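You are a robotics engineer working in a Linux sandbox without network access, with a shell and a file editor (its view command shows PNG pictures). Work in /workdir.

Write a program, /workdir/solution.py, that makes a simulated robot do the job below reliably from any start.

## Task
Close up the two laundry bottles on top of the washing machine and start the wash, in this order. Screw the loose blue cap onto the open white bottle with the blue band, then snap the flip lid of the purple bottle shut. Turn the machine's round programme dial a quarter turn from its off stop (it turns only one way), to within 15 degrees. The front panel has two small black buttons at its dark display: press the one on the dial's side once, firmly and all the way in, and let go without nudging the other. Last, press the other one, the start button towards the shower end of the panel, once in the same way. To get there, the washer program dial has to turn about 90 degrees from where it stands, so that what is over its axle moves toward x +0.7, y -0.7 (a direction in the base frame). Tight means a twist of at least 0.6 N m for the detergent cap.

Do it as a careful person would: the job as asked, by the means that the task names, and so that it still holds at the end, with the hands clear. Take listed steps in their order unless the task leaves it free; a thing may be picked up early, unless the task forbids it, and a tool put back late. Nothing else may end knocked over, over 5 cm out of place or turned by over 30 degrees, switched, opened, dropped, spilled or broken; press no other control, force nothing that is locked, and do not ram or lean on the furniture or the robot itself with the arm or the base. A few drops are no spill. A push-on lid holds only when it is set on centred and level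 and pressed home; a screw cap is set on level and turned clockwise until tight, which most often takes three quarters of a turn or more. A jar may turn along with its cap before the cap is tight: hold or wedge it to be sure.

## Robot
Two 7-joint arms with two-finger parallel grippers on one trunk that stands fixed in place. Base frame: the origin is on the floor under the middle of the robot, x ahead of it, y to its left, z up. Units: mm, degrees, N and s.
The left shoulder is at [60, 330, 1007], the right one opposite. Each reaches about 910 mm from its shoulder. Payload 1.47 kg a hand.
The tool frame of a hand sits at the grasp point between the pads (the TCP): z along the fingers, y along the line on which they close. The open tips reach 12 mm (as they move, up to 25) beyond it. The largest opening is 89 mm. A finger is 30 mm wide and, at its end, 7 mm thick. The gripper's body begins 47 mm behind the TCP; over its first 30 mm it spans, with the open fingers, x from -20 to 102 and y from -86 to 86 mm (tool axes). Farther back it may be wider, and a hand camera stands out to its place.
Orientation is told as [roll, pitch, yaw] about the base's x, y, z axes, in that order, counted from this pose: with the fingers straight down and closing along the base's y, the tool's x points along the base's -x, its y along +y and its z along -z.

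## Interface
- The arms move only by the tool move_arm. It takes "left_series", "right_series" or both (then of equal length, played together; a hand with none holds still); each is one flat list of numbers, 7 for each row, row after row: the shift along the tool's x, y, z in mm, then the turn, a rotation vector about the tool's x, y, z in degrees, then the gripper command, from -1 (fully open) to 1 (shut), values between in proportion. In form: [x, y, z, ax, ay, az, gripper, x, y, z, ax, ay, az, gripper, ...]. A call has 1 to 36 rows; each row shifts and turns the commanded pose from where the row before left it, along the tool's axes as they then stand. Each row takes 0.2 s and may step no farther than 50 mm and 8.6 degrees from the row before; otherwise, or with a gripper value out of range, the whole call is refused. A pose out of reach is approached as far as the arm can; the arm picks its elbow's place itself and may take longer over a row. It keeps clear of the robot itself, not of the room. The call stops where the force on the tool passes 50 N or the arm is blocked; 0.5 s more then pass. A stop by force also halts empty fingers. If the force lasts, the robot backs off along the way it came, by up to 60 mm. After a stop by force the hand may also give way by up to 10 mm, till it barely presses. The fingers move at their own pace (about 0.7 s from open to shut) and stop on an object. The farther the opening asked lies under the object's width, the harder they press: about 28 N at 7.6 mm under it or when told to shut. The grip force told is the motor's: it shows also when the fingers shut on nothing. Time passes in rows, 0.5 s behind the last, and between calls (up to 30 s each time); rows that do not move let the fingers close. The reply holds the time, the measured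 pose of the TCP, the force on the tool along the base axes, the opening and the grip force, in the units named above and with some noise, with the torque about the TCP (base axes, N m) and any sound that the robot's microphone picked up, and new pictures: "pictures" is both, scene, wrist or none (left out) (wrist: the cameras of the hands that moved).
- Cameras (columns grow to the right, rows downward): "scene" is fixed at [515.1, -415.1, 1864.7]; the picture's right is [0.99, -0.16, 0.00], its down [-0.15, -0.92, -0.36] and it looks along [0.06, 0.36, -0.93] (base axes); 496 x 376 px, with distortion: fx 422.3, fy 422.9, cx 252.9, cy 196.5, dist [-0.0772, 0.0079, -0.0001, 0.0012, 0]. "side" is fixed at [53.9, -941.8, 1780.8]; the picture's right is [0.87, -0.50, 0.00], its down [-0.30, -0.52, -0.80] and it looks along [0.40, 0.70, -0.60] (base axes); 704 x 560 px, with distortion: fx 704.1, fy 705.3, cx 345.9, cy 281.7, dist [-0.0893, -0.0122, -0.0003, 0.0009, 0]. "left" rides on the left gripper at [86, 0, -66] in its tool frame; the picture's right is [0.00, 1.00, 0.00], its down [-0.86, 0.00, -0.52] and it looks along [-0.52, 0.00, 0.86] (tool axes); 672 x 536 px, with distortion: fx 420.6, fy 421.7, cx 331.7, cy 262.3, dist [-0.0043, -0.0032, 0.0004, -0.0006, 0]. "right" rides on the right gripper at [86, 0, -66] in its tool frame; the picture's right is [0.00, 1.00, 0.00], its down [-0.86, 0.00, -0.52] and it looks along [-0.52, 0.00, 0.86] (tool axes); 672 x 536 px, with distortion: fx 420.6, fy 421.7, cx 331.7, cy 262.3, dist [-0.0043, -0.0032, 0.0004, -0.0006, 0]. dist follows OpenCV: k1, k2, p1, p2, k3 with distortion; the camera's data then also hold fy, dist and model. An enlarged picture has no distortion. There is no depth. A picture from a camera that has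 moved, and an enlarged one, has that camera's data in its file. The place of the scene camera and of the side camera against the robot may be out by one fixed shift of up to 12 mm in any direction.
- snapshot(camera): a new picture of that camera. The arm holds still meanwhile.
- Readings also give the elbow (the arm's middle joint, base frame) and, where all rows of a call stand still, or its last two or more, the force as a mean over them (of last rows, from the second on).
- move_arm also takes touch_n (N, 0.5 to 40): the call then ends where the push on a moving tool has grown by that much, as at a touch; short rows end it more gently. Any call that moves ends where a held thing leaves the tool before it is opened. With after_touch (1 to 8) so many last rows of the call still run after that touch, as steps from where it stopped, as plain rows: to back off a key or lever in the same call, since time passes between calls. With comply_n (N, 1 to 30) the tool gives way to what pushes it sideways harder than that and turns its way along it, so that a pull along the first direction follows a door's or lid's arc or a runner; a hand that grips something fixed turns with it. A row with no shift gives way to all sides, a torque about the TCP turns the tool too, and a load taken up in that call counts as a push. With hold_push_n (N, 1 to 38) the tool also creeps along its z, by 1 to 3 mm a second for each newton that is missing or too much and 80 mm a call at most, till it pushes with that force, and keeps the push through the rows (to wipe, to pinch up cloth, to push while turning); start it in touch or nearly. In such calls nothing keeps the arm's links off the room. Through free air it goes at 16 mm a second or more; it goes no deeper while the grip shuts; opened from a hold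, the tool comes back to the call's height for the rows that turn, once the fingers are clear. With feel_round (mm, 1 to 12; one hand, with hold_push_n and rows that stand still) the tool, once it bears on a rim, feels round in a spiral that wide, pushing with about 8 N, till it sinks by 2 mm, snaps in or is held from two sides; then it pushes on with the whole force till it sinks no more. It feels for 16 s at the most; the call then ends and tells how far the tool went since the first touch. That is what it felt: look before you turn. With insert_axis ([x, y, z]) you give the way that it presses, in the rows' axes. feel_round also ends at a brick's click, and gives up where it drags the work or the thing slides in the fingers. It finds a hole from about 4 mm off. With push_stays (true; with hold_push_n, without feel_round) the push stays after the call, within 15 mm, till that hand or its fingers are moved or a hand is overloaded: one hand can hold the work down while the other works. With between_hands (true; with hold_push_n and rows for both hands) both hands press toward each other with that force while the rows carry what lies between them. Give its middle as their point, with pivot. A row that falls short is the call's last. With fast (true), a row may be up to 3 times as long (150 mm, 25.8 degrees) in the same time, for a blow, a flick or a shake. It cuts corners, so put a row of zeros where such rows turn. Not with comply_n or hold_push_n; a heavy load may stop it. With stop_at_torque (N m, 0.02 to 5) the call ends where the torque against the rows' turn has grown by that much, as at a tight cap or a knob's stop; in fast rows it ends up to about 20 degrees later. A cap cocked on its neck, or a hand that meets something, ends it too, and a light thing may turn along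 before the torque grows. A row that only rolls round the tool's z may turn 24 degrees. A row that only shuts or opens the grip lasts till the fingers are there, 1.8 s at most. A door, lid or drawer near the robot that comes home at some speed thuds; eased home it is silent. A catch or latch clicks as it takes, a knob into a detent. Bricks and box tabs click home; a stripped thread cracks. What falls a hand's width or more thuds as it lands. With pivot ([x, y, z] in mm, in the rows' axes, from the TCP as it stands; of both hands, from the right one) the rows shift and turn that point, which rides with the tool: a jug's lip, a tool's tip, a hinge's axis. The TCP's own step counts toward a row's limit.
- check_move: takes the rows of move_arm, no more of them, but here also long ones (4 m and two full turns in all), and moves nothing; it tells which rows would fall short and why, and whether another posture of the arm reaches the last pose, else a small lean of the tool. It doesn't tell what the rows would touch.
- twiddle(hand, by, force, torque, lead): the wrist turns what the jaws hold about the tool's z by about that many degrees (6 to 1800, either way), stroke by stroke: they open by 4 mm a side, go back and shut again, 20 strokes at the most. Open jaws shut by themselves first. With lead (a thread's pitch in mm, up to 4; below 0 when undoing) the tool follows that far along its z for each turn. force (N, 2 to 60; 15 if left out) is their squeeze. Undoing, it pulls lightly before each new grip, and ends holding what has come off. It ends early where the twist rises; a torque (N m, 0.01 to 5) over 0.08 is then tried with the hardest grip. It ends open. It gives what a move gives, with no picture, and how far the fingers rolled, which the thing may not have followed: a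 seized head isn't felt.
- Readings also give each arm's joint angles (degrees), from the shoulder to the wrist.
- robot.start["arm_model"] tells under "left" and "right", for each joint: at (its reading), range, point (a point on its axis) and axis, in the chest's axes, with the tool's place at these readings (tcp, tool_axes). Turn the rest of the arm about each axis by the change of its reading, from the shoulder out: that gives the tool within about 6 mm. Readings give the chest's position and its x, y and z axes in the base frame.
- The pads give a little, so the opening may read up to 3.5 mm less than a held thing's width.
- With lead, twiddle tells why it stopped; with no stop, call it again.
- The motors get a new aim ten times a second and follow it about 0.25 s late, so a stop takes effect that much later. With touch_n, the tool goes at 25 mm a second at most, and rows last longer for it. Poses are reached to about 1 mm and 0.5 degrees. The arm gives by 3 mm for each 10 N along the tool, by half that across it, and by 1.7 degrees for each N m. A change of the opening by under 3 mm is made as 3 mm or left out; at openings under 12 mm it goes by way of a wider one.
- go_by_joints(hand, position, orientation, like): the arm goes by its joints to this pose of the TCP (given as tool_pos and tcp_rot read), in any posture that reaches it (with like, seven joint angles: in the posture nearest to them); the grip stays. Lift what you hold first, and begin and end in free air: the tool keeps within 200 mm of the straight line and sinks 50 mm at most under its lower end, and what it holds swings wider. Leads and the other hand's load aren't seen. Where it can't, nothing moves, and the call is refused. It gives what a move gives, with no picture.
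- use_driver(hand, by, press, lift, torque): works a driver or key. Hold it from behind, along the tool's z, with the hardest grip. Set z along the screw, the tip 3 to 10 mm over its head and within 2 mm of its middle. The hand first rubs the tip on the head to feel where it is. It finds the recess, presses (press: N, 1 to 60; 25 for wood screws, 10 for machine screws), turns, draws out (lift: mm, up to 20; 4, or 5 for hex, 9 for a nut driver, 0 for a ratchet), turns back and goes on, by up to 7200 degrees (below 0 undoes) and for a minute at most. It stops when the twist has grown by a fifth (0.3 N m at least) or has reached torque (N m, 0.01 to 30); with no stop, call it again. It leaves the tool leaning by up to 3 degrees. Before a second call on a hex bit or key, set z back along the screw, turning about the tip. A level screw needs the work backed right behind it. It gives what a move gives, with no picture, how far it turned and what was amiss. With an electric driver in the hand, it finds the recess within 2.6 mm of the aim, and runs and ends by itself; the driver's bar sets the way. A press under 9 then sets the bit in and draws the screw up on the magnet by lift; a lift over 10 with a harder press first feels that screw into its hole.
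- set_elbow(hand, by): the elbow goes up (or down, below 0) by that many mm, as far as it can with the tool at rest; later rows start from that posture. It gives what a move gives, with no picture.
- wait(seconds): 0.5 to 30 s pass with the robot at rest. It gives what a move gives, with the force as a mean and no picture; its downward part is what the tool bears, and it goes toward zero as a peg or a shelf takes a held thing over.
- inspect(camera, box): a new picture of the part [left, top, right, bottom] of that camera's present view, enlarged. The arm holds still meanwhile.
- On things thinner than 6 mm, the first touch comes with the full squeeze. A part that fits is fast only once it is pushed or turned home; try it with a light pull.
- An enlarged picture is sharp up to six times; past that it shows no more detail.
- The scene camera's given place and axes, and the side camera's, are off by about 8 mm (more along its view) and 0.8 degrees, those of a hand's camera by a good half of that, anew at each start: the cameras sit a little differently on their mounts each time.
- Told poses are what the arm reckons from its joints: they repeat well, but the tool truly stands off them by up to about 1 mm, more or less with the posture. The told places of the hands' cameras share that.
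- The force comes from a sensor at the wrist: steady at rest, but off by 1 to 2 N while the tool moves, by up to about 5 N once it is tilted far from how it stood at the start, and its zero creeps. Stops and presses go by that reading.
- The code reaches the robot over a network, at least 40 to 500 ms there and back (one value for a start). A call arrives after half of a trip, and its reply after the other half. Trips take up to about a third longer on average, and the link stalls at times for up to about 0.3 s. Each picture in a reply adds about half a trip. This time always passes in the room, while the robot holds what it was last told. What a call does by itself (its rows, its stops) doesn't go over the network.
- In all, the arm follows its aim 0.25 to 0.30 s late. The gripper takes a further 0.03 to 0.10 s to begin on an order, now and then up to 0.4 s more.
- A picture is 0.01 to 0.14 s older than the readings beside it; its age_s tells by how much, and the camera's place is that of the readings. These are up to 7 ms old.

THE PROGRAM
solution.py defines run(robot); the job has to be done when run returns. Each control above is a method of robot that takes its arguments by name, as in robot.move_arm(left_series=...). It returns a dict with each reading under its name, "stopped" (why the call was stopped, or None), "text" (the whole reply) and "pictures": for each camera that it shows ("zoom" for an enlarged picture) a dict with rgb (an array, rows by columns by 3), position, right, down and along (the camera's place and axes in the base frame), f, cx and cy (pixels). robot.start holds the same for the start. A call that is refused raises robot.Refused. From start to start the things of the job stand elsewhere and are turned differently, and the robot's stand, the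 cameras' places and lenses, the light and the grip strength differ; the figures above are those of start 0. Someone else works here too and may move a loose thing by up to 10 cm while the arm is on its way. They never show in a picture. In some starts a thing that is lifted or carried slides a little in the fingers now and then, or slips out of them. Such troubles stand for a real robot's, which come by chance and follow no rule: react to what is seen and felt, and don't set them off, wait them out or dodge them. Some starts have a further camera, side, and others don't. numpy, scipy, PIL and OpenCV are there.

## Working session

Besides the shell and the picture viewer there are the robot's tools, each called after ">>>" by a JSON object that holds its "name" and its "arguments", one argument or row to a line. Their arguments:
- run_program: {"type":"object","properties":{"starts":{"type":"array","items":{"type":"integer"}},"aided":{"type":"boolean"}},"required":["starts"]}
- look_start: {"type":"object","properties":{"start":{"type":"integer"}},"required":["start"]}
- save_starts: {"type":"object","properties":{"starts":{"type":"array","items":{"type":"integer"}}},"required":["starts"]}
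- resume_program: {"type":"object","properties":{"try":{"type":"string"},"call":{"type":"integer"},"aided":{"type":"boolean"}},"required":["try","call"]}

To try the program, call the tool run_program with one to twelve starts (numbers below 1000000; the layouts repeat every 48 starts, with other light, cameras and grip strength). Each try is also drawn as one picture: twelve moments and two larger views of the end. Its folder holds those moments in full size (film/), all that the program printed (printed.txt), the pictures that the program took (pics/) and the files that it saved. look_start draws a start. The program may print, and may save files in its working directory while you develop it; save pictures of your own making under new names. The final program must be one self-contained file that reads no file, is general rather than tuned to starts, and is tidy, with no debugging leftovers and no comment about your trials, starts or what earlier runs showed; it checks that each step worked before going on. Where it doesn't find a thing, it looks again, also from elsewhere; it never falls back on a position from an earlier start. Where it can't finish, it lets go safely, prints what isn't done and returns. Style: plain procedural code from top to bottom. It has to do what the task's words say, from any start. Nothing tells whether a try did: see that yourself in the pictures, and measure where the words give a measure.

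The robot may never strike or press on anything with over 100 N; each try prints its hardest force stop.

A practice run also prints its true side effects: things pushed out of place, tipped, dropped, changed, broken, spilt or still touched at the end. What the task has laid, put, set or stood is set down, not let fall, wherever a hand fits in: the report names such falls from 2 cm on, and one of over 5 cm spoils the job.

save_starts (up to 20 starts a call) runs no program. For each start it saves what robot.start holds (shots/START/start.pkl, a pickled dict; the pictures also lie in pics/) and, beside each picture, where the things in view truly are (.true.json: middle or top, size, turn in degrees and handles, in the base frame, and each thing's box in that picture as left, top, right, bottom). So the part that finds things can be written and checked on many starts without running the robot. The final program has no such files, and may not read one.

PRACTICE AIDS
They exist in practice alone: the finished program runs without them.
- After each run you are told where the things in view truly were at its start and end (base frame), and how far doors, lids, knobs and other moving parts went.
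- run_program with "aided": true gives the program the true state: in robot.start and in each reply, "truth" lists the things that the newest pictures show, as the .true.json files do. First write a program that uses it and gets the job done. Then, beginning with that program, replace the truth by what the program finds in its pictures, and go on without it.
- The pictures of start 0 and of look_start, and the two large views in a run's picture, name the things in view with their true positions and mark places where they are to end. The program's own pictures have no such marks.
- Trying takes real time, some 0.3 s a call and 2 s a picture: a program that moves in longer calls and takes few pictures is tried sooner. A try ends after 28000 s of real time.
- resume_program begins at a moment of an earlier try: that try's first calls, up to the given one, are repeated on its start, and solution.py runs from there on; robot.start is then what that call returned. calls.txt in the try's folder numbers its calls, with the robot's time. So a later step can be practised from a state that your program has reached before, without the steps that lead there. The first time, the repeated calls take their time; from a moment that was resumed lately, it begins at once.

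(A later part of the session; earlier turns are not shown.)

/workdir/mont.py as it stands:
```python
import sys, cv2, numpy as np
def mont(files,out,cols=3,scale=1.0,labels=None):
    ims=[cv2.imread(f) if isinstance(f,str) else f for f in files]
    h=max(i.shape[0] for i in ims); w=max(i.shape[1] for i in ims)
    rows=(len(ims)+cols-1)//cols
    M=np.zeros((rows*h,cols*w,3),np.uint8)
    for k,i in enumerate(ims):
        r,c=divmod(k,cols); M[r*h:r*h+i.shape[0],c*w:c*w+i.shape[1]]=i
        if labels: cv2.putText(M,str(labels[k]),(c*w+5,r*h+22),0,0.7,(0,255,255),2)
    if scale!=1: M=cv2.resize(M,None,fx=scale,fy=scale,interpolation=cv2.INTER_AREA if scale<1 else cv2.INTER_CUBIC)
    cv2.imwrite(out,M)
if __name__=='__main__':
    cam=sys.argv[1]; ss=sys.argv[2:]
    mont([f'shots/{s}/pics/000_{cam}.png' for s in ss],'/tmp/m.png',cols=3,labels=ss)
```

View /workdir/runs/032_start17853/film.png

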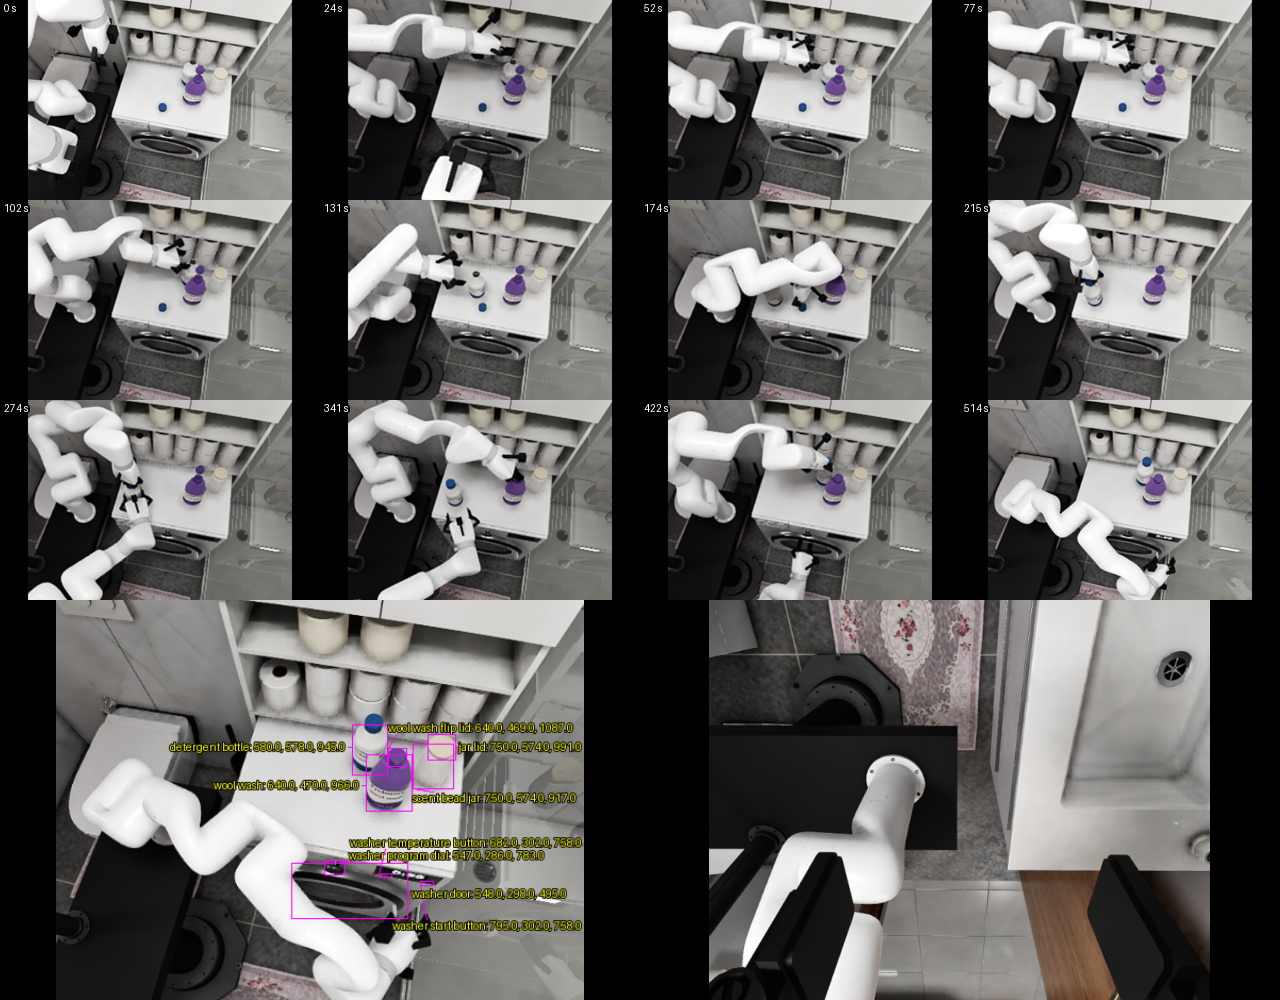

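```bash
cd /workdir && sed -n 150,520p p1_core.py
```

```text
def tool(hand):
    pose = shift(now.reading[hand + "_tool_pos"])
    pose[:3, :3] = Rotation.from_euler("xyz", now.reading[hand + "_tcp_rot"], degrees=True).as_matrix()
    return to_washer() @ pose @ turn(Y, 180)


def joints(hand):
    return np.array(now.reading[hand + "_joint angles"], float)


def opening(hand):
    return now.reading[hand + "_grip_width"]


def force(hand):
    return to_washer()[:3, :3] @ now.reading[hand + "_ft_force"]


def torque(hand):
    return to_washer()[:3, :3] @ now.reading[hand + "_ft_torque"]


def other_hand(hand):
    return HANDS[1 - HANDS.index(hand)]


def shoulder(hand):
    return placed(to_washer(), now.arms[hand].points[0, :3])


# ------------------------------------------------------------------ arm model

def read_arm(start, hand):
    model = start["arm_model"][hand]
    chest = shift(start["chest position"])
    chest[:3, :3] = np.transpose(start["chest axes"])
    points = placed(chest, model["point"])
    axes = np.array([unit(chest[:3, :3] @ axis) for axis in model["axis"]])
    twists = np.zeros((7, 4, 4))
    twists[:, :3, :3] = np.cross(np.eye(3), axes[:, None])
    twists[:, :3, 3] = np.cross(points, axes)
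    tcp = shift(model["tcp"])
    tcp[:3, :3] = Rotation.from_matrix(np.transpose(model["tool_axes"])).as_matrix()
    arm = SimpleNamespace(at=np.array(model["at"]), limits=np.array(model["range"]), twists=twists, axes=axes,
                          points=np.c_[points, np.ones(7)], tcp=chest @ tcp)
    at_zero = link_poses(arm, np.zeros((1, 7)), np.eye(4))[0]
    mirror = [1, -1 if hand == "left" else 1, 1]
    spheres = [(link, placed(np.linalg.inv(at_zero[link]), points[0] + centre * mirror), radius)
               for link, first, last, radius, count in ARM_SPHERES for centre in np.linspace(first, last, count)]
    arm.links, arm.centres, arm.radii = (np.array(column) for column in zip(*spheres))
    return arm


def link_poses(arm, postures, frame):
    angle = np.radians(postures - arm.at)[..., None, None]
    poses = np.eye(4) + np.sin(angle) * arm.twists + (1 - np.cos(angle)) * (arm.twists @ arm.twists)
    for link in range(7):
        frame = poses[:, link] = frame @ poses[:, link]
    return poses


def tool_poses(hand, postures):
    arm = now.arms[hand]
    return link_poses(arm, np.atleast_2d(postures), to_washer())[:, 6] @ arm.tcp


def solve(hand, goals, postures, rounds):
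    """Least joint motion from each posture to its goal pose. Returns the postures and which ones got there."""
    arm, frame = now.arms[hand], to_washer()
    postures = postures.copy()
    goals = np.broadcast_to(goals, (len(postures), 4, 4))
    active = np.arange(len(postures))
    for _ in range(rounds):
        links = link_poses(arm, postures[active], frame)
        pose, goal = links[:, 6] @ arm.tcp, goals[active]
        spin = Rotation.from_matrix(goal[:, :3, :3] @ pose[:, :3, :3].transpose(0, 2, 1)).as_rotvec()
        error = np.c_[goal[:, :3, 3] - pose[:, :3, 3], 200 * spin]
        off = np.linalg.norm(error, axis=1) > 0.7
        active, links, pose, error = active[off], links[off], pose[off], error[off]
        if not len(active):
            break
        axes = np.einsum("nlij,lj->nli", links[..., :3, :3], arm.axes)
        levers = pose[:, None, :3, 3] - np.einsum("nlij,lj->nli", links[..., :3, :], arm.points)
        jacobian = np.concatenate([np.cross(axes, levers), 200 * axes], 2)
        damped = jacobian.transpose(0, 2, 1) @ jacobian + 60 * np.eye(6)
        change = np.degrees(jacobian @ np.linalg.solve(damped, error[..., None]))[..., 0]
        change *= np.minimum(1, 20 / np.abs(change).max(1, keepdims=True))
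        postures[active] = np.clip(postures[active] + change, arm.limits[:, 0] + 5, arm.limits[:, 1] - 5)
    return postures, ~np.isin(np.arange(len(postures)), active)


def tip_reach(width):
    """How far the fingertips stand beyond the TCP at an opening."""
    return np.sqrt(55 ** 2 - (width / 2 - 9) ** 2) - 30


def hand_spheres(width):
    """Spheres (x, y, z, radius) that cover a hand, in its tool frame; the fingers' ends come first."""
    half, tip = width / 2, tip_reach(width)
    pads = [(x, side * (half + 4), tip - back, 7) for side in (-1, 1) for x in (-9, 9) for back in (6, 16, 26, 36)]
    links = [(0, side * y, z, radius) for side in (-1, 1)
             for y, z, radius in ((half + 10, tip - 50, 17), (half + 24, tip - 72, 19), (half / 2 + 32, -80, 20))]
    body = [(0, y, -66, 21) for y in (-30, 0, 30)] + [(0, y, z, 37) for y in (-17, 17) for z in (-88, -118)]
    camera = [(92, 0, -78, 24), (62, 0, -103, 15), (-44, -10, -97, 25), (-44, 10, -97, 25)]
    return np.array(pads + links + body + camera, float)


def body_spheres(hand, postures, width):
    """Centres (posture, sphere, 3), radii and link numbers of the spheres of hand and arm."""
    arm, spheres = now.arms[hand], hand_spheres(width)
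    links = np.r_[np.full(len(spheres), 6), arm.links]
    centres = np.r_[placed(arm.tcp, spheres[:, :3]), arm.centres]
    poses = link_poses(arm, postures, to_washer())
    moved = np.empty((len(postures), len(links), 3))
    for link in range(7):
        moved[:, links == link] = centres[links == link] @ poses[:, link, :3, :3].transpose(0, 2, 1) \
            + poses[:, link, None, :3, 3]
    return moved, np.r_[spheres[:, 3], arm.radii], links


def loose_things():
    """The things on the washer in the form of FURNITURE. Till all are found, the whole top counts as taken."""
    cap_top = MOUTH_HEIGHT if now.cap_height is None else now.cap_height + CAP_HEIGHT
    lid = placed(lid_pose(now.lid_angle), LID[0] * Z)
    capsules = {"bottle": [((0, 0, 0), 115, 41), ((0, 0, 0), cap_top - 10, 24)],
                "cap": [((0, 0, 0), 20 if now.cap_lying else 4, 26)],
                "purple": [((-18, 0, 0), 165, 30), ((18, 0, 0), 165, 30), ((0, 0, 0), 190, 32), (lid, 0, 24)]}
    boxes = [(name, placed(pose, foot), placed(pose, foot) + length * Z, radius)
             for name, pose in now.things.items() for foot, length, radius in capsules.get(name, ())]
    if not {"bottle", "purple"} <= set(now.things) - now.sought:
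        boxes.append(("unknown", (TOP_SIDES[0], 0, TOP), (TOP_SIDES[1], TOP_DEPTH, TOP + 280), 0))
    return boxes


def box_distance(points, low, high):
    outside = points - np.clip(points, low, high)
    return np.sqrt(np.einsum("...i,...i", outside, outside))


def sphere_gaps(centres, radii, others, other_radii):
    square = (centres ** 2).sum(-1)[..., None] + (others ** 2).sum(-1)[..., None, :] \
        - 2 * centres @ np.swapaxes(others, -1, -2)
    return np.sqrt(np.maximum(square, 0)) - radii[:, None] - other_radii


def clearance(hand, postures, width=None, touch=(), ignore=()):
    """Smallest gap between the arm and anything else, for each posture.
    The fingers' ends may meet the things named in touch; those named in ignore are left out."""
    centres, radii, links = body_spheres(hand, np.atleast_2d(postures), opening(hand) if width is None else width)
    gaps = np.full(centres.shape[:2], np.inf)
    for name, low, high, rounding in FURNITURE + loose_things():
        if name not in ignore:
            part = slice(PAD_SPHERES if name in touch else 0, None)
            gaps[:, part] = np.minimum(gaps[:, part], box_distance(centres[:, part], low, high) - rounding)
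    in_base = placed(now.washer, centres)
    for low, high, rounding in TRUNK:
        gaps = np.minimum(gaps, box_distance(in_base, low, high) - rounding - 10)
    gaps = (gaps - radii)[:, links > 0].min(1)
    other, padded = other_hand(hand), radii + 8 * (links < 6)
    others = body_spheres(other, joints(other)[None], opening(other))[0][0]
    counted = links <= (0 if "other arm" in ignore else 6)
    gaps = np.minimum(gaps, sphere_gaps(centres, padded, others[counted], padded[counted]).min((1, 2)))
    hand_end = (links == 6) & (np.arange(len(links)) >= PAD_SPHERES // 2)
    for far, near, spare in ((links >= 4, links <= 1, 10), (links == 6, (links == 2) | (links == 3), 5),
                             (hand_end & (radii < 30), links == 4, -10)):
        gaps = np.minimum(gaps, sphere_gaps(centres[:, far], radii[far], centres[:, near], radii[near]).min((1, 2))
                          - spare)
    return gaps


# ------------------------------------------------------------------ planning

def trace(hand, postures, waypoints, ignore=(), **at_work):
    """Follow straight tool moves through the waypoints (posture, waypoint, 4, 4) as the arm would. The first two
    are for looking; the fingers' width and what they may touch at work hold from there on.
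    Returns the last postures and, for each, the least clearance (-inf if it falls short) and joint reserve."""
    limits, postures = now.arms[hand].limits, postures.copy()
    gaps, reserve = np.full(len(postures), np.inf), np.full(len(postures), np.inf)
    last = tool_poses(hand, postures)
    for number, waypoint in enumerate(np.swapaxes(waypoints, 0, 1)):
        shape = dict(at_work if number > 1 else {}, ignore=ignore)
        for poses in between(last, waypoint):
            alive = np.flatnonzero(gaps > 0)
            if not len(alive):
                return postures, gaps, reserve
            after, reached = solve(hand, poses[alive], postures[alive], 8)
            reached &= np.abs(after - postures[alive]).max(1) < 22
            postures[alive] = after
            gaps[alive] = np.where(reached, np.minimum(gaps[alive], clearance(hand, after, **shape)), -np.inf)
            to_limit = np.minimum(after - limits[:, 0], limits[:, 1] - after).min(1)
            reserve[alive] = np.min([reserve[alive], to_limit, after[:, 3] - 12], 0)
        last = waypoint
    return postures, gaps, reserve


def can_make_way(hand):
    return not now.holding[hand] and not now.parked[hand]


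def choose(hand, routes, costs=0.0, least=6.0, **shape):
    """Plans that run one of the routes (lists of tool poses), the best first: it keeps clearest of everything and
    moves the joints least. The other arm is left out of account as long as it can make way."""
    routes, limits, here = np.array(routes), now.arms[hand].limits, joints(hand)
    costs = np.broadcast_to(costs, len(routes))
    aside = ("other arm",) if can_make_way(other_hand(hand)) else ()
    wrists = routes[..., :3, 3] - 247 * routes[..., :3, 2]
    in_reach = np.flatnonzero((np.linalg.norm(wrists - shoulder(hand), axis=-1) < 700).all(1))
    if not len(in_reach):
        return []
    index = np.tile(in_reach, max(4, 600 // len(in_reach)))
    spread = now.random.choice([15, 40, 80], (len(index), 1)) * (np.arange(len(index)) >= len(in_reach))[:, None]
    seeds = np.clip(here + spread * now.random.normal(size=(len(index), 7)), limits[:, 0] + 20, limits[:, 1] - 20)
    entries, reached = solve(hand, routes[index, 0], seeds, 40)
    entry_gaps = clearance(hand, entries, ignore=aside)
    keep = reached & (entry_gaps > least)
    if not keep.any():
        return []
    index, entries, entry_gaps = index[keep], entries[keep], entry_gaps[keep]
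    ends, gaps, reserve = trace(hand, entries, routes[index], **{**shape, "ignore": shape.get("ignore", ()) + aside})
    effort = np.linalg.norm(np.array([entries - here, 2 * (ends - entries)]) * JOINT_WEIGHT, axis=2).sum(0)
    score = (np.minimum(gaps, 20) + 0.3 * np.minimum(np.minimum(gaps, entry_gaps), 40) + 0.6 * np.minimum(reserve, 25)
             - 0.07 * effort - costs[index])
    order = [i for i in np.argsort(-score) if gaps[i] > least and reserve[i] > 6]
    return [SimpleNamespace(hand=hand, route=routes[index[i]], entry=entries[i], score=score[i], gap=gaps[i],
                            reserve=reserve[i], shape=shape) for i in order[:6]]


def choose_among(hands, routes, *arguments, **shape):
    plans = [plan for hand in hands for plan in choose(hand, routes, *arguments, **shape)]
    return sorted(plans, key=lambda plan: -plan.score)


def joint_steps(start, end, step):
    count = max(1, int(np.ceil(np.abs((end - start) * [1, 1, 1, 1, 1, 1, 0.4]).max() / step)))
    return np.linspace(start, end, count + 1)[1:]


def joint_way(hand, goal):
    """Postures that lead clear of everything to the goal posture (shortest way in a random roadmap), or None."""
    ends, limits = np.array([joints(hand), goal]), now.arms[hand].limits
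    end_gaps = clearance(hand, ends)

    def spare(postures):
        from_ends = np.linalg.norm((postures[:, None] - ends) * JOINT_WEIGHT, axis=2)
        return clearance(hand, postures) - np.minimum(TRAVEL_MARGIN, (end_gaps - 2 + 0.5 * from_ends).min(1))

    for spread in (12, 25, 45):
        nodes = ends[0] + now.random.random((400, 1)) * (ends[1] - ends[0]) + now.random.normal(0, spread, (400, 7))
        nodes = np.clip(nodes, limits[:, 0] + 12, limits[:, 1] - 12)
        nodes = np.r_[ends, nodes[spare(nodes) > 5][:80]]
        length = np.linalg.norm((nodes[:, None] - nodes) * JOINT_WEIGHT, axis=2) ** 1.1 + 8
        checked = set()
        for _ in range(200):
            before = dijkstra(length, indices=1, return_predecessors=True)[1]
            if before[0] < 0:
                break
            way = [0]
            while way[-1] != 1:
                way.append(before[way[-1]])
            for edge in zip(way, way[1:]):
                if edge not in checked and spare(joint_steps(*nodes[list(edge)], 2.5)).min() < 0:
                    length[edge] = length[edge[::-1]] = 0
                    break
                checked.add(edge)
            else:
                return nodes[way]
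    return None


# ------------------------------------------------------------------ moving

def call(control, **arguments):
    now.reading = {**now.reading, "pictures": {}, "heard": "", **getattr(now.robot, control)(**arguments)}
    now.clicks += "click" in now.reading["heard"]
    for hand in HANDS:
        if now.holding[hand] == "cap" and opening(hand) < 30:
            now.holding[hand], now.cap_fell = None, True
            raise Trouble("the cap has slipped out of the fingers")
    return now.reading


def play(hand, rows, **options):
    """Run rows of tool steps (x, y, z, ax, ay, az) at the hand's present grip. Returns why they stopped, or None."""
    for first in range(0, len(rows), 36):
        series = [float(value) for row in rows[first:first + 36] for value in (*row, now.grip[hand])]
        if call("move_arm", **{hand + "_series": series}, **options)["stopped"]:
            return now.reading["stopped"]
    return None


def glide(hand, *waypoints, step=30.0, angle=7.0, **options):
    """Move the tool in straight lines through the waypoints and let it settle. Returns why it stopped, or None."""
    poses = [tool(hand)]
    for waypoint in waypoints:
        poses += between(poses[-1], waypoint, step, angle)
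    steps = [np.linalg.inv(before) @ after for before, after in zip(poses, poses[1:])]
    rows = [np.r_[each[:3, 3], Rotation.from_matrix(each[:3, :3]).as_rotvec(degrees=True)] for each in steps]
    return play(hand, rows + 2 * [np.zeros(6)], **options)


def set_opening(hand, width, **options):
    now.grip[hand] = 1 - 2 * width / FULL_OPENING
    return play(hand, np.zeros((2, 6)), **options)


def walk(hand, way):
    """Go along a joint way in short steps; in long ones the arm may settle for quite another posture."""
    if way is None:
        return False
    for posture in np.concatenate([joint_steps(start, end, 10) for start, end in zip(way, way[1:])]):
        pose = now.washer @ tool_poses(hand, posture)[0] @ turn(Y, 180)
        angles = Rotation.from_matrix(pose[:3, :3]).as_euler("xyz", degrees=True)
        try:
            call("go_by_joints", hand=hand, position=pose[:3, 3].tolist(), orientation=angles.tolist(),
                 like=posture.tolist())
        except now.robot.Refused:
            return False
        if now.reading["stopped"] or np.abs(joints(hand) - posture).max() > 12:
            return False
    return True


def runs_well(plan, posture):
    """Whether the plan's route can be run from a posture about as well as planned, with the other arm where it is."""
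    _, gap, reserve = trace(plan.hand, posture[None], plan.route[None], **plan.shape)
    return gap[0] > min(0.8 * plan.gap, 20) and reserve[0] > min(0.8 * plan.reserve, 15)


def go_to(plan):
    """Bring the hand to the first pose of a plan: straight if that will do, else by a way round."""
    hand = plan.hand
    now.parked[hand] = False
    end, gap, reserve = trace(hand, joints(hand)[None], plan.route[None, :1])
    end_gap = min(clearance(hand, [joints(hand), plan.entry]).min() - 2, TRAVEL_MARGIN)
    if gap[0] > max(end_gap, 0) and reserve[0] > 6 and runs_well(plan, end[0]):
        if glide(hand, plan.route[0]):
            return False
    elif not runs_well(plan, plan.entry) or not walk(hand, joint_way(hand, plan.entry)):
        return False
    return np.abs(tool(hand) - plan.route[0]).max() < 3 and runs_well(plan, joints(hand))


def park(hand):
    """Take an arm back to its own side of the robot."""
    side = 1 if hand == "left" else -1
    poses = [to_washer() @ aimed((ahead, side * out, 1270), heading, 90)
             for ahead in (240, 300) for out in (400, 470) for heading in range(0, 360, 45)]
    now.parked[hand] = any(go_to(plan) for plan in choose(hand, [[pose] for pose in poses], least=20))
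    return now.parked[hand]


def enter(plans):
    """Bring a hand to the first pose of the best plan that it finds a way to, and return that plan."""
    for plan in plans:
        other = other_hand(plan.hand)
        if go_to(plan) or (can_make_way(other) and park(other) and go_to(plan)):
            return plan
    raise Trouble("the arms find no clear way there")


def begin(robot):
    now.robot, now.reading, now.random = robot, robot.start, np.random.default_rng(0)
    now.washer, now.things, now.cap_height, now.lid_angle = np.eye(4), {}, None, LID_OPEN
    now.arms = {hand: read_arm(robot.start, hand) for hand in HANDS}
    now.grip, now.holding, now.parked = dict.fromkeys(HANDS, -1.0), dict.fromkeys(HANDS), dict.fromkeys(HANDS)
    now.sought, now.in_hand, now.cap_fell, now.cap_lying = set(), None, False, False
    now.clicks, now.turned, now.bottle_home, now.off_stop, now.pressed = 0, 0.0, None, None, set()
    now.mounts, now.mount_fit, now.brightest = {}, dict.fromkeys(HANDS, 0.55), {}
    for hand in HANDS:
        calibrate(hand, robot.start["pictures"][hand])
```

```bash
cd /workdir && cat dbg.py && head -70 runs/032_start17853/calls.txt | cut -c1-220; ls runs/032_start17853 | head -30
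```

```text
# ---- development logging (not part of the final program)
import pickle as _pk, time as _tm, sys as _sys
np.set_printoptions(precision=1, suppress=True, linewidth=200)
_n = [0]; _truth = {}; _robot_true = [None]
def true_frame(things):
    dial = [t for t in things if t["name"] == "washer program dial"]
    if not dial: return None
    n = unit(dial[0]["axis"]); T = np.eye(4); T[:3, 0] = n[1], -n[0], 0; T[:3, 1] = n; T[:2, 3] = dial[0]["pivot"][:2]
    return T
def _note(things):
    out = []
    for t in things or []:
        if any(k in t["name"] for k in ("detergent", "wool", "washer")) and t["centre"][2] < 1350:
            v = (tuple(t["centre"]), t.get("yaw"), t.get("tilt"), t.get("now")); old = _truth.get(t["name"])
            if old is not None and old != v and (np.abs(np.subtract(old[0], v[0])).max() > 1 or old[2:] != v[2:] or abs((old[1] or 0) - (v[1] or 0)) > 2):
                out.append("%s%s%s" % (t["name"].replace("detergent ", "").replace("washer ", ""), placed(to_washer(), t["centre"]).round(0), [x for x in v[1:] if x is not None]))
            _truth[t["name"]] = v
    if out: print("   TRUE", " ".join(out))
    if _robot_true[0] is None and things: _robot_true[0] = true_frame(things)
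_plain_call = call
def call(control, **arguments):
    if _n[0] == 0: _note(now.robot.start.get("truth")); _pk.dump(now.robot.start, open("start.pkl", "wb"))
    _n[0] += 1
    try: r = _plain_call(control, **arguments)
    except Trouble:
        print("#%d SLIP" % _n[0], now.reading["heard"], now.reading["stopped"]); _note(now.reading.get("truth")); raise
    hands = [h for h in HANDS if h + "_series" in arguments or arguments.get("hand") == h]
    opts = {k: v for k, v in arguments.items() if not k.endswith("series") and k not in ("position", "orientation", "like", "hand", "insert_axis")}
    if control not in ("go_by_joints", "snapshot") or r["stopped"]:
        f = _sys._getframe(1); names = []
        while f and f.f_code.co_name != "run": names.append(f.f_code.co_name); f = f.f_back
        msg = "#%d t%.0f %s %s" % (_n[0], r["time"], "/".join([x for x in names[::-1] if x not in ("play", "glide", "move", "<lambda>", "<genexpr>", "enter")][-2:]), opts or "")
        for h in hands:
            msg += " %s p%s F%s Tz%.2f w%.1f" % (h[0], tool(h)[:3, 3], force(h), torque(h)[2], opening(h))
        print(msg, r["heard"], "STOP " + str(r["stopped"])[:90] if r["stopped"] else "")
    if r.get("pictures"):
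        _pk.dump(dict(r, washer=now.washer, things=dict(now.things), mounts=dict(now.mounts), cap_height=now.cap_height, lid_angle=now.lid_angle, holding=dict(now.holding), cap_fell=now.cap_fell, cap_lying=now.cap_lying), open("s%03d.pkl" % _n[0], "wb"))
    if control != "go_by_joints": _note(r.get("truth"))
    return r
_plain_sight, _plain_align, _last = sight, align, [0]
def align(*a, **k):
    r = _plain_align(*a, **k); _last[0] = max(_last[0], r[1]); return r
def sight(name, view):
    _last[0] = 0; p = _plain_sight(name, view)
    key = {"bottle": "detergent bottle", "cap": "detergent cap", "purple": "wool wash"}.get(name)
    err = ""
    if p is not None and key in _truth: err = " err%s" % ((p[:3, 3] - placed(to_washer(), _truth[key][0]))[:2])
    if p is not None and name == "panel" and _robot_true[0] is not None:
        E = np.linalg.inv(_robot_true[0]) @ now.washer @ p; err = " err dial%s start%s" % (placed(E, DIAL) - DIAL, placed(E, BUTTONS["start"]) - BUTTONS["start"])
    if p is not None or _last[0] > 0.4: print("   see#%d %s %.2f %s%s" % (_n[0], name, _last[0], "none" if p is None else "lying " * int(name == "cap" and now.cap_lying) + "%s yaw%.1f" % (p[:3, 3], np.degrees(np.arctan2(p[1, 0], p[0, 0]))), err))
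    return p
_plain_go = go_to
def go_to(plan):
    n, t = _n[0], _tm.process_time(); ok = _plain_go(plan); z = plan.route[0][:3, 2]
    print("   go %s %s head%.0f dip%.0f gap%.0f res%.0f score%.0f calls%d cpu%.1f" % (plan.hand, ok, np.degrees(np.arctan2(z[0], z[1])), np.degrees(np.arcsin(np.clip(-z[2], -1, 1))), plan.gap, plan.reserve, plan.score, _n[0] - n, _tm.process_time() - t))
    return ok
_plain_find = find_everything
def find_everything():
    _plain_find()
    if _robot_true[0] is not None:
        E = np.linalg.inv(_robot_true[0]) @ now.washer; print("washer err", E[:3, 3], "%.2f" % np.degrees(np.arctan2(E[1, 0], E[0, 0])), {h: round(now.mount_fit[h], 2) for h in HANDS})
_plain_panel = find_panel
def find_panel():
    _plain_panel()
    if _robot_true[0] is not None:
        E = np.linalg.inv(_robot_true[0]) @ now.washer; print("panel err dial%s start%s" % (placed(E, DIAL) - DIAL, placed(E, BUTTONS["start"]) - BUTTONS["start"]), "%.2f" % _last[0])
_plain_cih = cap_in_hand
def cap_in_hand(hand, guess):
    _last[0] = 0; p, rows = _plain_cih(hand, guess); d = np.linalg.inv(guess) @ p
    print("in hand %.2f" % _last[0], d[:3, 3], "tilt %.1f" % np.degrees(np.arcsin(d[0, 2])), "rows", rows); return p, rows
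_plain_rim = rim_contact
def rim_contact(hand):
    d = _plain_rim(hand); print("rim contact", d); return d
_plain_hollow = is_hollow
def is_hollow(view, cap):
    d = _plain_hollow(view, cap); print("hollow", d); return d
_plain_pointer = pointer_angle
def pointer_angle():
    a = _plain_pointer(); print("pointer %.1f" % a); return a
_plain_digits, _dig = digits, [None]
def digits():
    d = _plain_digits()
    if _dig[0] is not None: print("digits change %.2f hidden %.2f" % (np.mean(np.abs(d - _dig[0]) > 0.4), np.isnan(d).mean()))
    _dig[0] = d; return d
_plain_run = run
def run(robot):
    import io, contextlib, traceback
    with open("log.txt", "w") as f, contextlib.redirect_stdout(f):
        try: _plain_run(robot)
        except Exception: print("CRASH", traceback.format_exc())
    lines = open("log.txt").read().split("\n"); print("\n".join(l[:200] for l in lines if l.startswith(("Trouble", "Not done", "All done", "CRASH"))))
1 5.5 s move_arm
2 5.7 s snapshot
3 12.1 s go_by_joints
4 13.3 s go_by_joints
5 14.4 s go_by_joints
6 15.6 s go_by_joints
7 16.8 s go_by_joints
8 17.9 s go_by_joints
9 19.1 s go_by_joints
10 20.3 s go_by_joints
11 21.4 s go_by_joints
12 22.6 s go_by_joints
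13 23.8 s go_by_joints
14 25.0 s go_by_joints
15 26.2 s go_by_joints
16 31.4 s move_arm
17 32.5 s go_by_joints
18 33.6 s go_by_joints
19 34.7 s go_by_joints
20 35.8 s go_by_joints
21 37.0 s go_by_joints
22 38.1 s go_by_joints
23 39.3 s move_arm
24 40.5 s move_arm
25 46.0 s go_by_joints
26 47.1 s go_by_joints
27 48.3 s go_by_joints
28 49.4 s go_by_joints
29 50.6 s go_by_joints
30 51.7 s go_by_joints
31 52.9 s move_arm
32 54.1 s move_arm
33 59.2 s move_arm
34 59.4 s snapshot
35 65.0 s go_by_joints
36 70.0 s move_arm
37 71.1 s go_by_joints
38 72.2 s go_by_joints
39 73.3 s go_by_joints
40 74.5 s go_by_joints
41 75.5 s go_by_joints
42 76.7 s go_by_joints
43 77.9 s move_arm
44 79.1 s move_arm
45 85.5 s go_by_joints
46 86.7 s go_by_joints
47 87.8 s go_by_joints
48 89.0 s go_by_joints
49 90.0 s go_by_joints
50 91.2 s go_by_joints
51 92.4 s go_by_joints
52 93.5 s go_by_joints
53 94.7 s go_by_joints
54 95.8 s go_by_joints
55 96.8 s go_by_joints
56 97.9 s go_by_joints
57 98.2 s snapshot
58 100.3 s move_arm
59 100.5 s snapshot
60 102.3 s move_arm
61 105.3 s move_arm
62 106.9 s move_arm
63 108.2 s move_arm
64 110.0 s move_arm
65 111.8 s move_arm
66 113.7 s move_arm
67 115.4 s move_arm
68 117.2 s move_arm
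69 119.0 s move_arm
70 121.2 s move_arm
calls.txt
film
film.png
log.txt
pics
printed.txt
s002.pkl
s034.pkl
s057.pkl
s059.pkl
s074.pkl
s079.pkl
s081.pkl
s094.pkl
s106.pkl
s108.pkl
s112.pkl
s133.pkl
s135.pkl
s142.pkl
s144.pkl
s148.pkl
s150.pkl
s171.pkl
s183.pkl
s185.pkl
s193.pkl
s210.pkl
s212.pkl
s230.pkl
```

```bash
cd /workdir && cat off.py | head -60; cat ksim.py | head -150
```

```text
# offline harness
import time, sys
from dev import load, frame
import glob,pickle
for _f in sorted(glob.glob('/workdir/p[0-9]*.py')): exec(compile(open(_f).read(),_f,'exec'))
np.set_printoptions(precision=1,suppress=True,linewidth=170)
def setup(s):
    d,th=load(s); begin(SimpleNamespace(start=d)); now.reading=dict(d); now.washer=frame(th)
    now.things={'bottle':shift(np.r_[placed(to_washer(),th['detergent bottle']['centre'])[:2],850]),'cap':shift([-46.7,96.2,850.]),'purple':shift([93.3,166,850.])}
    return d,th
def put(hand,q,width=None):
    P=now.washer@tool_poses(hand,q)[0]@turn(Y,180)
    now.reading[hand+'_joint angles']=list(q); now.reading[hand+'_tool_pos']=list(P[:3,3]); now.reading[hand+'_tcp_rot']=list(Rotation.from_matrix(P[:3,:3]).as_euler('xyz',degrees=True))
    if width is not None: now.reading[hand+'_grip_width']=width
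def why(hand,q,width=None,touch=(),ignore=(),n=4):
    centres,radii,links=body_spheres(hand,np.atleast_2d(q),opening(hand) if width is None else width); c=centres[0]; out=[]
    for name,low,high,r in FURNITURE+loose_things():
        if name in ignore: continue
        g=box_distance(c,low,high)-r-radii; g[links==0]=999
        if name in touch: g[:PAD_SPHERES]=999
        out.append((round(g.min(),1),name,int(g.argmin()),int(links[g.argmin()])))
    for k,(low,high,r) in enumerate(TRUNK):
        g=box_distance(placed(now.washer,c),low,high)-r-10-radii; g[links==0]=999; out.append((round(g.min(),1),'trunk%d'%k,int(g.argmin()),int(links[g.argmin()])))
    o=other_hand(hand); oc,orr,_=body_spheres(o,joints(o)[None],opening(o)); g=sphere_gaps(c,radii,oc[0],orr)-15; out.append((round(g.min(),1),'other',int(g.min(1).argmin()),int(links[g.min(1).argmin()])))
    hand_end=(links==6)&(np.arange(len(links))>=PAD_SPHERES//2)
    for k,(far,near,spare) in enumerate(((links>=4,links<=1,10),(links==6,(links==2)|(links==3),5),(hand_end&(radii<30),links==4,-10))):
        out.append((round(sphere_gaps(c[far],radii[far],c[near],radii[near]).min()-spare,1),'self%d'%k))
    return [tuple(float(x) if isinstance(x,np.floating) else x for x in o) for o in sorted(out,key=lambda o:o[0])[:n]]
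from dev import grid
from mont import mont
def orth(v,o,a,b,na,nb,step,every=20):
    A,B=np.meshgrid(np.arange(na)*step,np.arange(nb)*step)
    P=np.array(o,float)+A[...,None]*np.array(a,float)+B[...,None]*np.array(b,float)
    uv=project(v,np.eye(4),P).astype(np.float32); im=cv2.remap(v.rgb,uv[...,0],uv[...,1],cv2.INTER_CUBIC)
    i=int(np.abs(a).argmax()); j=int(np.abs(b).argmax())
    return grid(im,o[i],o[j],a[i],b[j],step,every)
def snap(run,n):
    r=pickle.load(open(sorted(glob.glob(f'/workdir/runs/{run}*'))[0]+f'/s{n:03d}.pkl','rb')); return r

_vo=view_of
def view_of(p,hand=None):
    v=_vo(p,hand); v.rgb=p['rgb']; return v
def yaw(P): return np.degrees(np.arctan2(P[1,0],P[0,0]))

def restore(run,n,s=None):
    """state of a logged snapshot"""
    folder=sorted(glob.glob(f'/workdir/runs/{run}*'))[0]; r=snap(run,n)
    d=pickle.load(open(folder+'/start.pkl','rb')) if os.path.exists(folder+'/start.pkl') else load(int(folder.split('start')[-1]))[0]
    begin(SimpleNamespace(start=d))
    if 'mounts' in r: now.mounts=r['mounts']
    now.reading=r; now.washer=r['washer']; now.things={k:p for k,p in r['things'].items() if np.shape(p)==(4,4)}; now.cap_height=r.get('cap_height'); now.lid_angle=r.get('lid_angle',120)
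    now.holding=r.get('holding',now.holding); cam=list(r['pictures'])[0]; return view_of(r['pictures'][cam],cam)
import os
def overlay(v,pose,outline,scale=2,crop=True,pad=25):
    im=cv2.resize(np.ascontiguousarray(v.rgb[...,::-1]),None,fx=scale,fy=scale,interpolation=cv2.INTER_CUBIC); allp=[]
    for ch,pts,n in outline(v,pose):
        if not len(pts): continue
        pts,n,px,ok=find_edges(v,pose,ch,pts,n,2.5); pr=project(v,pose,pts); allp+=list(pr)
        for p,q,o in zip(pr,px,ok):
            good=o and np.linalg.norm(p-q)<1.6
# kinematic stand-in for the robot: python ksim.py MODE seed layout...
exec(open('/workdir/off.py').read())
import io, contextlib, traceback
W = SimpleNamespace()
def callers():
    f = sys._getframe(1); out = {}
    while f: out.setdefault(f.f_code.co_name, f); f = f.f_back
    return out
def true_gap(hand, q, names):
    believed, sought = now.things, now.sought; now.things = {k: v for k, v in W.true.items() if v is not None}; now.sought = set()
    touch = ('cap', 'washer', 'bottle', 'purple', 'dial'); ignore = ('bottle',) if names & {'carry_bottle', 'screw_cap', 'let_go'} and (W.near_bottle(hand)) else ()
    if 'hand_over' in names: ignore += ('other arm',)
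    lying, now.cap_lying = now.cap_lying, W.lying
    g = clearance(hand, q, touch=touch, ignore=ignore)[0]
    if g < W.gap[0]: W.gap = (g, [n for n in ('carry_bottle', 'pick_cap', 'set_cap_on', 'shut_lid', 'turn_dial', 'press_button', 'survey', 'park', 'screw_cap') if n in names][:1], why(hand, q, None, touch, ignore, 1))
    now.things, now.sought, now.cap_lying = believed, sought, lying
def drop_cap():
    c = W.true['cap'] if W.true['cap'] is not None else tool(W.held[0]) @ W.held[2]
    believed, now.things = now.things, {k: v for k, v in W.true.items() if k != 'cap'}
    while True:
        a = W.rng.uniform(0, 2 * np.pi); p = np.r_[c[:2, 3] + W.rng.uniform(0, 120) * np.array([np.cos(a), np.sin(a)]), TOP]
        if abs(p[0]) < 280 and p[1] > 15 and min(room(p[None])[0], apart(p, W.true['bottle'][:3, 3]) - 40) > 20: break
    now.things = believed; k = W.rng.choice(3, p=[0.5, 0.3, 0.2]); W.lying, W.flipped = k == 2, k == 1
    W.true['cap'] = shift(p) @ turn(Z, W.rng.uniform(0, 180) * W.lying); W.held = None; W.note.append('drop%s%s' % (p[:2].round(), ['', 'flip', 'side'][k]))
class Fake:
    class Refused(Exception): pass
    def snapshot(self, camera): return dict(stopped=None, pictures={camera: None})
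    def go_by_joints(self, hand, position, orientation, like):
        put(hand, np.array(like)); true_gap(hand, np.array(like), set(callers())); W.calls += 1; return dict(now.reading, stopped=None, heard='')
    def move_arm(self, touch_n=None, hold_push_n=None, stop_at_torque=None, insert_axis=None, **series):
        (key, rows), = series.items(); hand = key[:-7]; rows = np.reshape(rows, (-1, 7)); cs = callers(); names = set(cs); W.calls += 1
        pose, q, stopped, heard = tool(hand), joints(hand), None, ''
        width = (1 - rows[0, 6]) / 2 * FULL_OPENING
        if 'set_opening' in names:
            if width == 0 and 'take' in names:
                name = cs['take'].f_locals['name']; t = W.true.get(name)
                if name == 'dial': width = 50; W.dial_hand = hand
                elif name == 'cap' and 'hand_over' in names: width = 42; W.flipped = not W.flipped; W.held = (hand, 'cap', None)
                elif apart(t[:3, 3], pose[:3, 3]) < 25:
                    width = 42 if name == 'cap' else 78 if pose[2, 3] < TOP + 120 else 35; W.held = (hand, name, np.linalg.inv(pose) @ t)
                    if name == 'cap':
                        W.true['cap'] = None
                        if W.lying: W.flipped, W.lying = W.rng.random() < 0.5, False
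            elif width == 0 and 'screw_cap' in names: width = 42
            elif width > 50 and W.held and W.held[0] == hand:
                if W.held[1] == 'cap' and 'set_cap_on' not in {f.f_back.f_code.co_name for n, f in cs.items() if n == 'release'}: W.true['cap'] = shift(np.r_[(pose @ now.in_hand)[:2, 3], TOP])
                elif W.held[1] == 'cap' and W.flipped: W.note.append('CAP UPSIDE DOWN')
                W.held = None
            elif width > 50 and 'turn_dial' in names and 'release' in names: W.dial = 90
            if now.holding[hand] == 'cap' and W.held is None and width == 0: pass
            now.reading[hand + '_grip_width'] = width
        for k, r in enumerate(rows):
            if not r[:6].any(): continue
            step = shift(r[:3]); step[:3, :3] = Rotation.from_rotvec(r[3:6], degrees=True).as_matrix(); pose = pose @ step
            qq, ok = solve(hand, pose, q[None], 30); q = qq[0]
            if not ok[0]: W.short.add(tuple(n for n in names if n in ('carry_bottle', 'pick_cap', 'set_cap_on', 'shut_lid', 'turn_dial', 'press_button', 'release', 'let_go')))
            if V and not ok[0]: print('short', hand, [n for n in cs][:4], k, q, pose[:3, 3], np.abs(tool_poses(hand, q)[0] - pose).max().round(1), W.last, file=sys.stderr)
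            put(hand, q)
            if W.held and W.held[:2] == (hand, 'bottle'): W.true['bottle'] = shift(np.r_[(tool(hand) @ W.held[2])[:2, 3], TOP])
            if k % 2 == 0 or k >= len(rows) - 3: true_gap(hand, q, names)
            if W.held and W.held[:2] == (hand, 'cap'):
                z = (tool(hand) @ now.in_hand)[2, 3]
                if W.slips and z > TOP + 55 and 'hand_over' not in names:
                    W.slips -= 1; W.held = (hand, 'cap', now.in_hand); drop_cap(); now.reading[hand + '_grip_width'] = 0; stopped = 'left'; break
                if touch_n == 3 and z < (TOP if 'put_cap_down' in names else TOP + CAP_SEAT): stopped = 'touch'; break
            if stop_at_torque and now.turned + 3 * k > 355: stopped = 'torque'; break
            if touch_n == 4 and k == 7: stopped = 'touch'; break
        if hold_push_n: heard = 'click'
        now.reading[hand + '_ft_force'] = [0, 0, -3.0 * bool(W.held and W.held[:2] == (hand, 'bottle'))]
        if 'press_button' in names and 'glide' not in names and 'set_opening' not in names and cs['press_button'].f_locals.get('depth', 0) == 12 and len(rows) == 2: heard, stopped = 'click', 'force'
        return dict(now.reading, stopped=stopped, heard=heard)
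def snapshot(hand):
    if W.moves and W.rng.random() < 0.25:
        name = W.moves[-1]
        if W.true[name] is not None and not (W.held and W.held[1] == name) and all(apart(tool(h)[:3, 3], W.true[name][:3, 3]) > 60 or tool(h)[2, 3] > 1100 or name == 'cap' for h in HANDS):
            W.moves.pop(); others = {k: v for k, v in W.true.items() if k != name and v is not None}; believed, now.things = now.things, dict(others)
            now.things.setdefault('bottle', shift((999, 999, 0))); now.things.setdefault('purple', shift((999, 999, 0)))
            for _ in range(99):
                a = W.rng.uniform(0, 2 * np.pi); p = W.true[name][:3, 3] + W.rng.uniform(40, 100) * np.array([np.cos(a), np.sin(a), 0]); r = 21 if name == 'cap' else 44
                if abs(p[0]) < 290 - r and p[1] > r + 5 and min(room(p[None])[0], apart(p, now.things['bottle'][:3, 3]) - 40) > r + 20 and min(apart(p, tool(h)[:3, 3]) + 99 * (tool(h)[2, 3] > 1130) for h in HANDS) > r + 60:
                    W.true[name] = shift(p); W.note.append('moved %s%s' % (name, p[:2].round())); W.home = W.home if name != 'bottle' else None; break
            now.things = believed
    return SimpleNamespace(pose=tool(hand) @ MOUNT)
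def sight(name, view):
    if name == 'panel': return now.things['panel']
    t = W.true[name]
    if t is None: return None
    s = placed(np.linalg.inv(view.pose), t[:3, 3] + {'cap': 11, 'bottle': 140, 'purple': 200}[name] * Z)
    if s[2] < 30 or abs(s[0] / s[2]) > 0.8 or abs(s[1] / s[2]) > 0.68: return None
    if name == 'cap': now.cap_lying = W.lying
    return shift(np.r_[W.rng.normal(0, 0.002 * s[2] + 0.3, 2), 0]) @ t
def cap_in_hand(hand, guess): return guess, np.zeros(2)
def is_hollow(view, cap): return W.flipped
def pointer_angle(): return W.dial
def digits(): return np.zeros(3)
def find_everything():
    now.washer = W.frame; now.things = {}
    view = next(viewpoints(HANDS)); now.things = {k: shift(np.r_[W.rng.normal(0, 2, 2), 0]) @ v for k, v in W.true.items()}
def align(view, pose, *a): return pose, 1
def calibrate(*a): pass
V = 'v' in sys.argv[1] if len(sys.argv) > 1 else False
_enter, _go = enter, go_to
def enter(plans):
    W.go = []
    try: return _enter(plans)
    except Trouble:
        cs = [n for n in callers() if n in ('carry_bottle', 'pick_cap', 'put_cap_down', 'hand_over', 'bring_cap_over_neck', 'shut_lid', 'turn_dial', 'press_button', 'viewpoints', 'screw_cap', 'find_panel')]
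        note = 'X:%s/%d' % (cs[0], len(plans))
        if note not in W.note: W.note.append(note)
        if V: print(note, W.go, {k: v[:2, 3] for k, v in now.things.items()}, now.parked, [(h, tool(h)[:3, 3], why(h, joints(h), n=1)) for h in HANDS], [why(p.hand, p.entry, n=1) for p in plans[:2]], file=sys.stderr)
        raise
def go_to(plan):
    ok = _go(plan); W.last = (plan.entry, round(plan.gap), round(plan.reserve), joints(plan.hand)); getattr(W, 'go', []).append(plan.hand[0] + str(int(ok))); return ok
def near_bottle(hand): return apart(tool(hand)[:3, 3], W.true['bottle'][:3, 3]) < 130
def simulate(s, mode, seed):
    d, th = load(s); r = Fake(); r.start = dict(d); W.__dict__.clear()
    W.rng = np.random.default_rng([s, seed]); W.frame = frame(th); W.near_bottle = near_bottle
    b = placed(np.linalg.inv(W.frame), th['detergent bottle']['centre'])[:2]
    if 'j' in mode:
        W.frame = shift(np.r_[W.rng.uniform(-12, 12, 2), 0]) @ W.frame; b = b + W.rng.uniform(-10, 10, 2)
    W.true = {'bottle': shift(np.r_[b, TOP]), 'cap': shift([-47, 98, TOP]), 'purple': shift([94, 166, TOP])}
    W.home, W.held, W.lying, W.flipped, W.dial, W.calls, W.gap, W.short, W.note = b, None, False, False, 0, 0, (99,), set(), []
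    W.slips = int('s' in mode); W.moves = [n for k, n in zip('bcp', ('bottle', 'cap', 'purple')) if k in mode]
    out = io.StringIO(); t = time.process_time()
    with contextlib.redirect_stdout(out):
        try: run(r)
        except Exception: print('CRASH', traceback.format_exc()[-600:])
    lines = out.getvalue().strip().split('\n'); tr = [l[9:30] for l in lines[:-1] if 'slipped' not in l and l.startswith('Trouble')]
    bad = lines[-1] != 'All done.' or W.gap[0] < 0 or W.short or tr or any('UPSIDE' in n for n in W.note)
    home = 0 if W.home is None else apart(W.home, W.true['bottle'][:2, 3])
    print(s, 'ok' if lines[-1] == 'All done.' else lines[-1][:34], 'home%.0f' % home, 'cpu%.0f' % (time.process_time() - t), 'calls', W.calls, 'gap%.0f' % W.gap[0], *(W.gap[1:] if W.gap[0] < 0 else ()), W.short or '', {x: tr.count(x) for x in tr} or '', *(W.note if bad else ()), flush=True)
if __name__ == '__main__':
    for s in sys.argv[3:]: simulate(int(s), sys.argv[1], int(sys.argv[2]))
```

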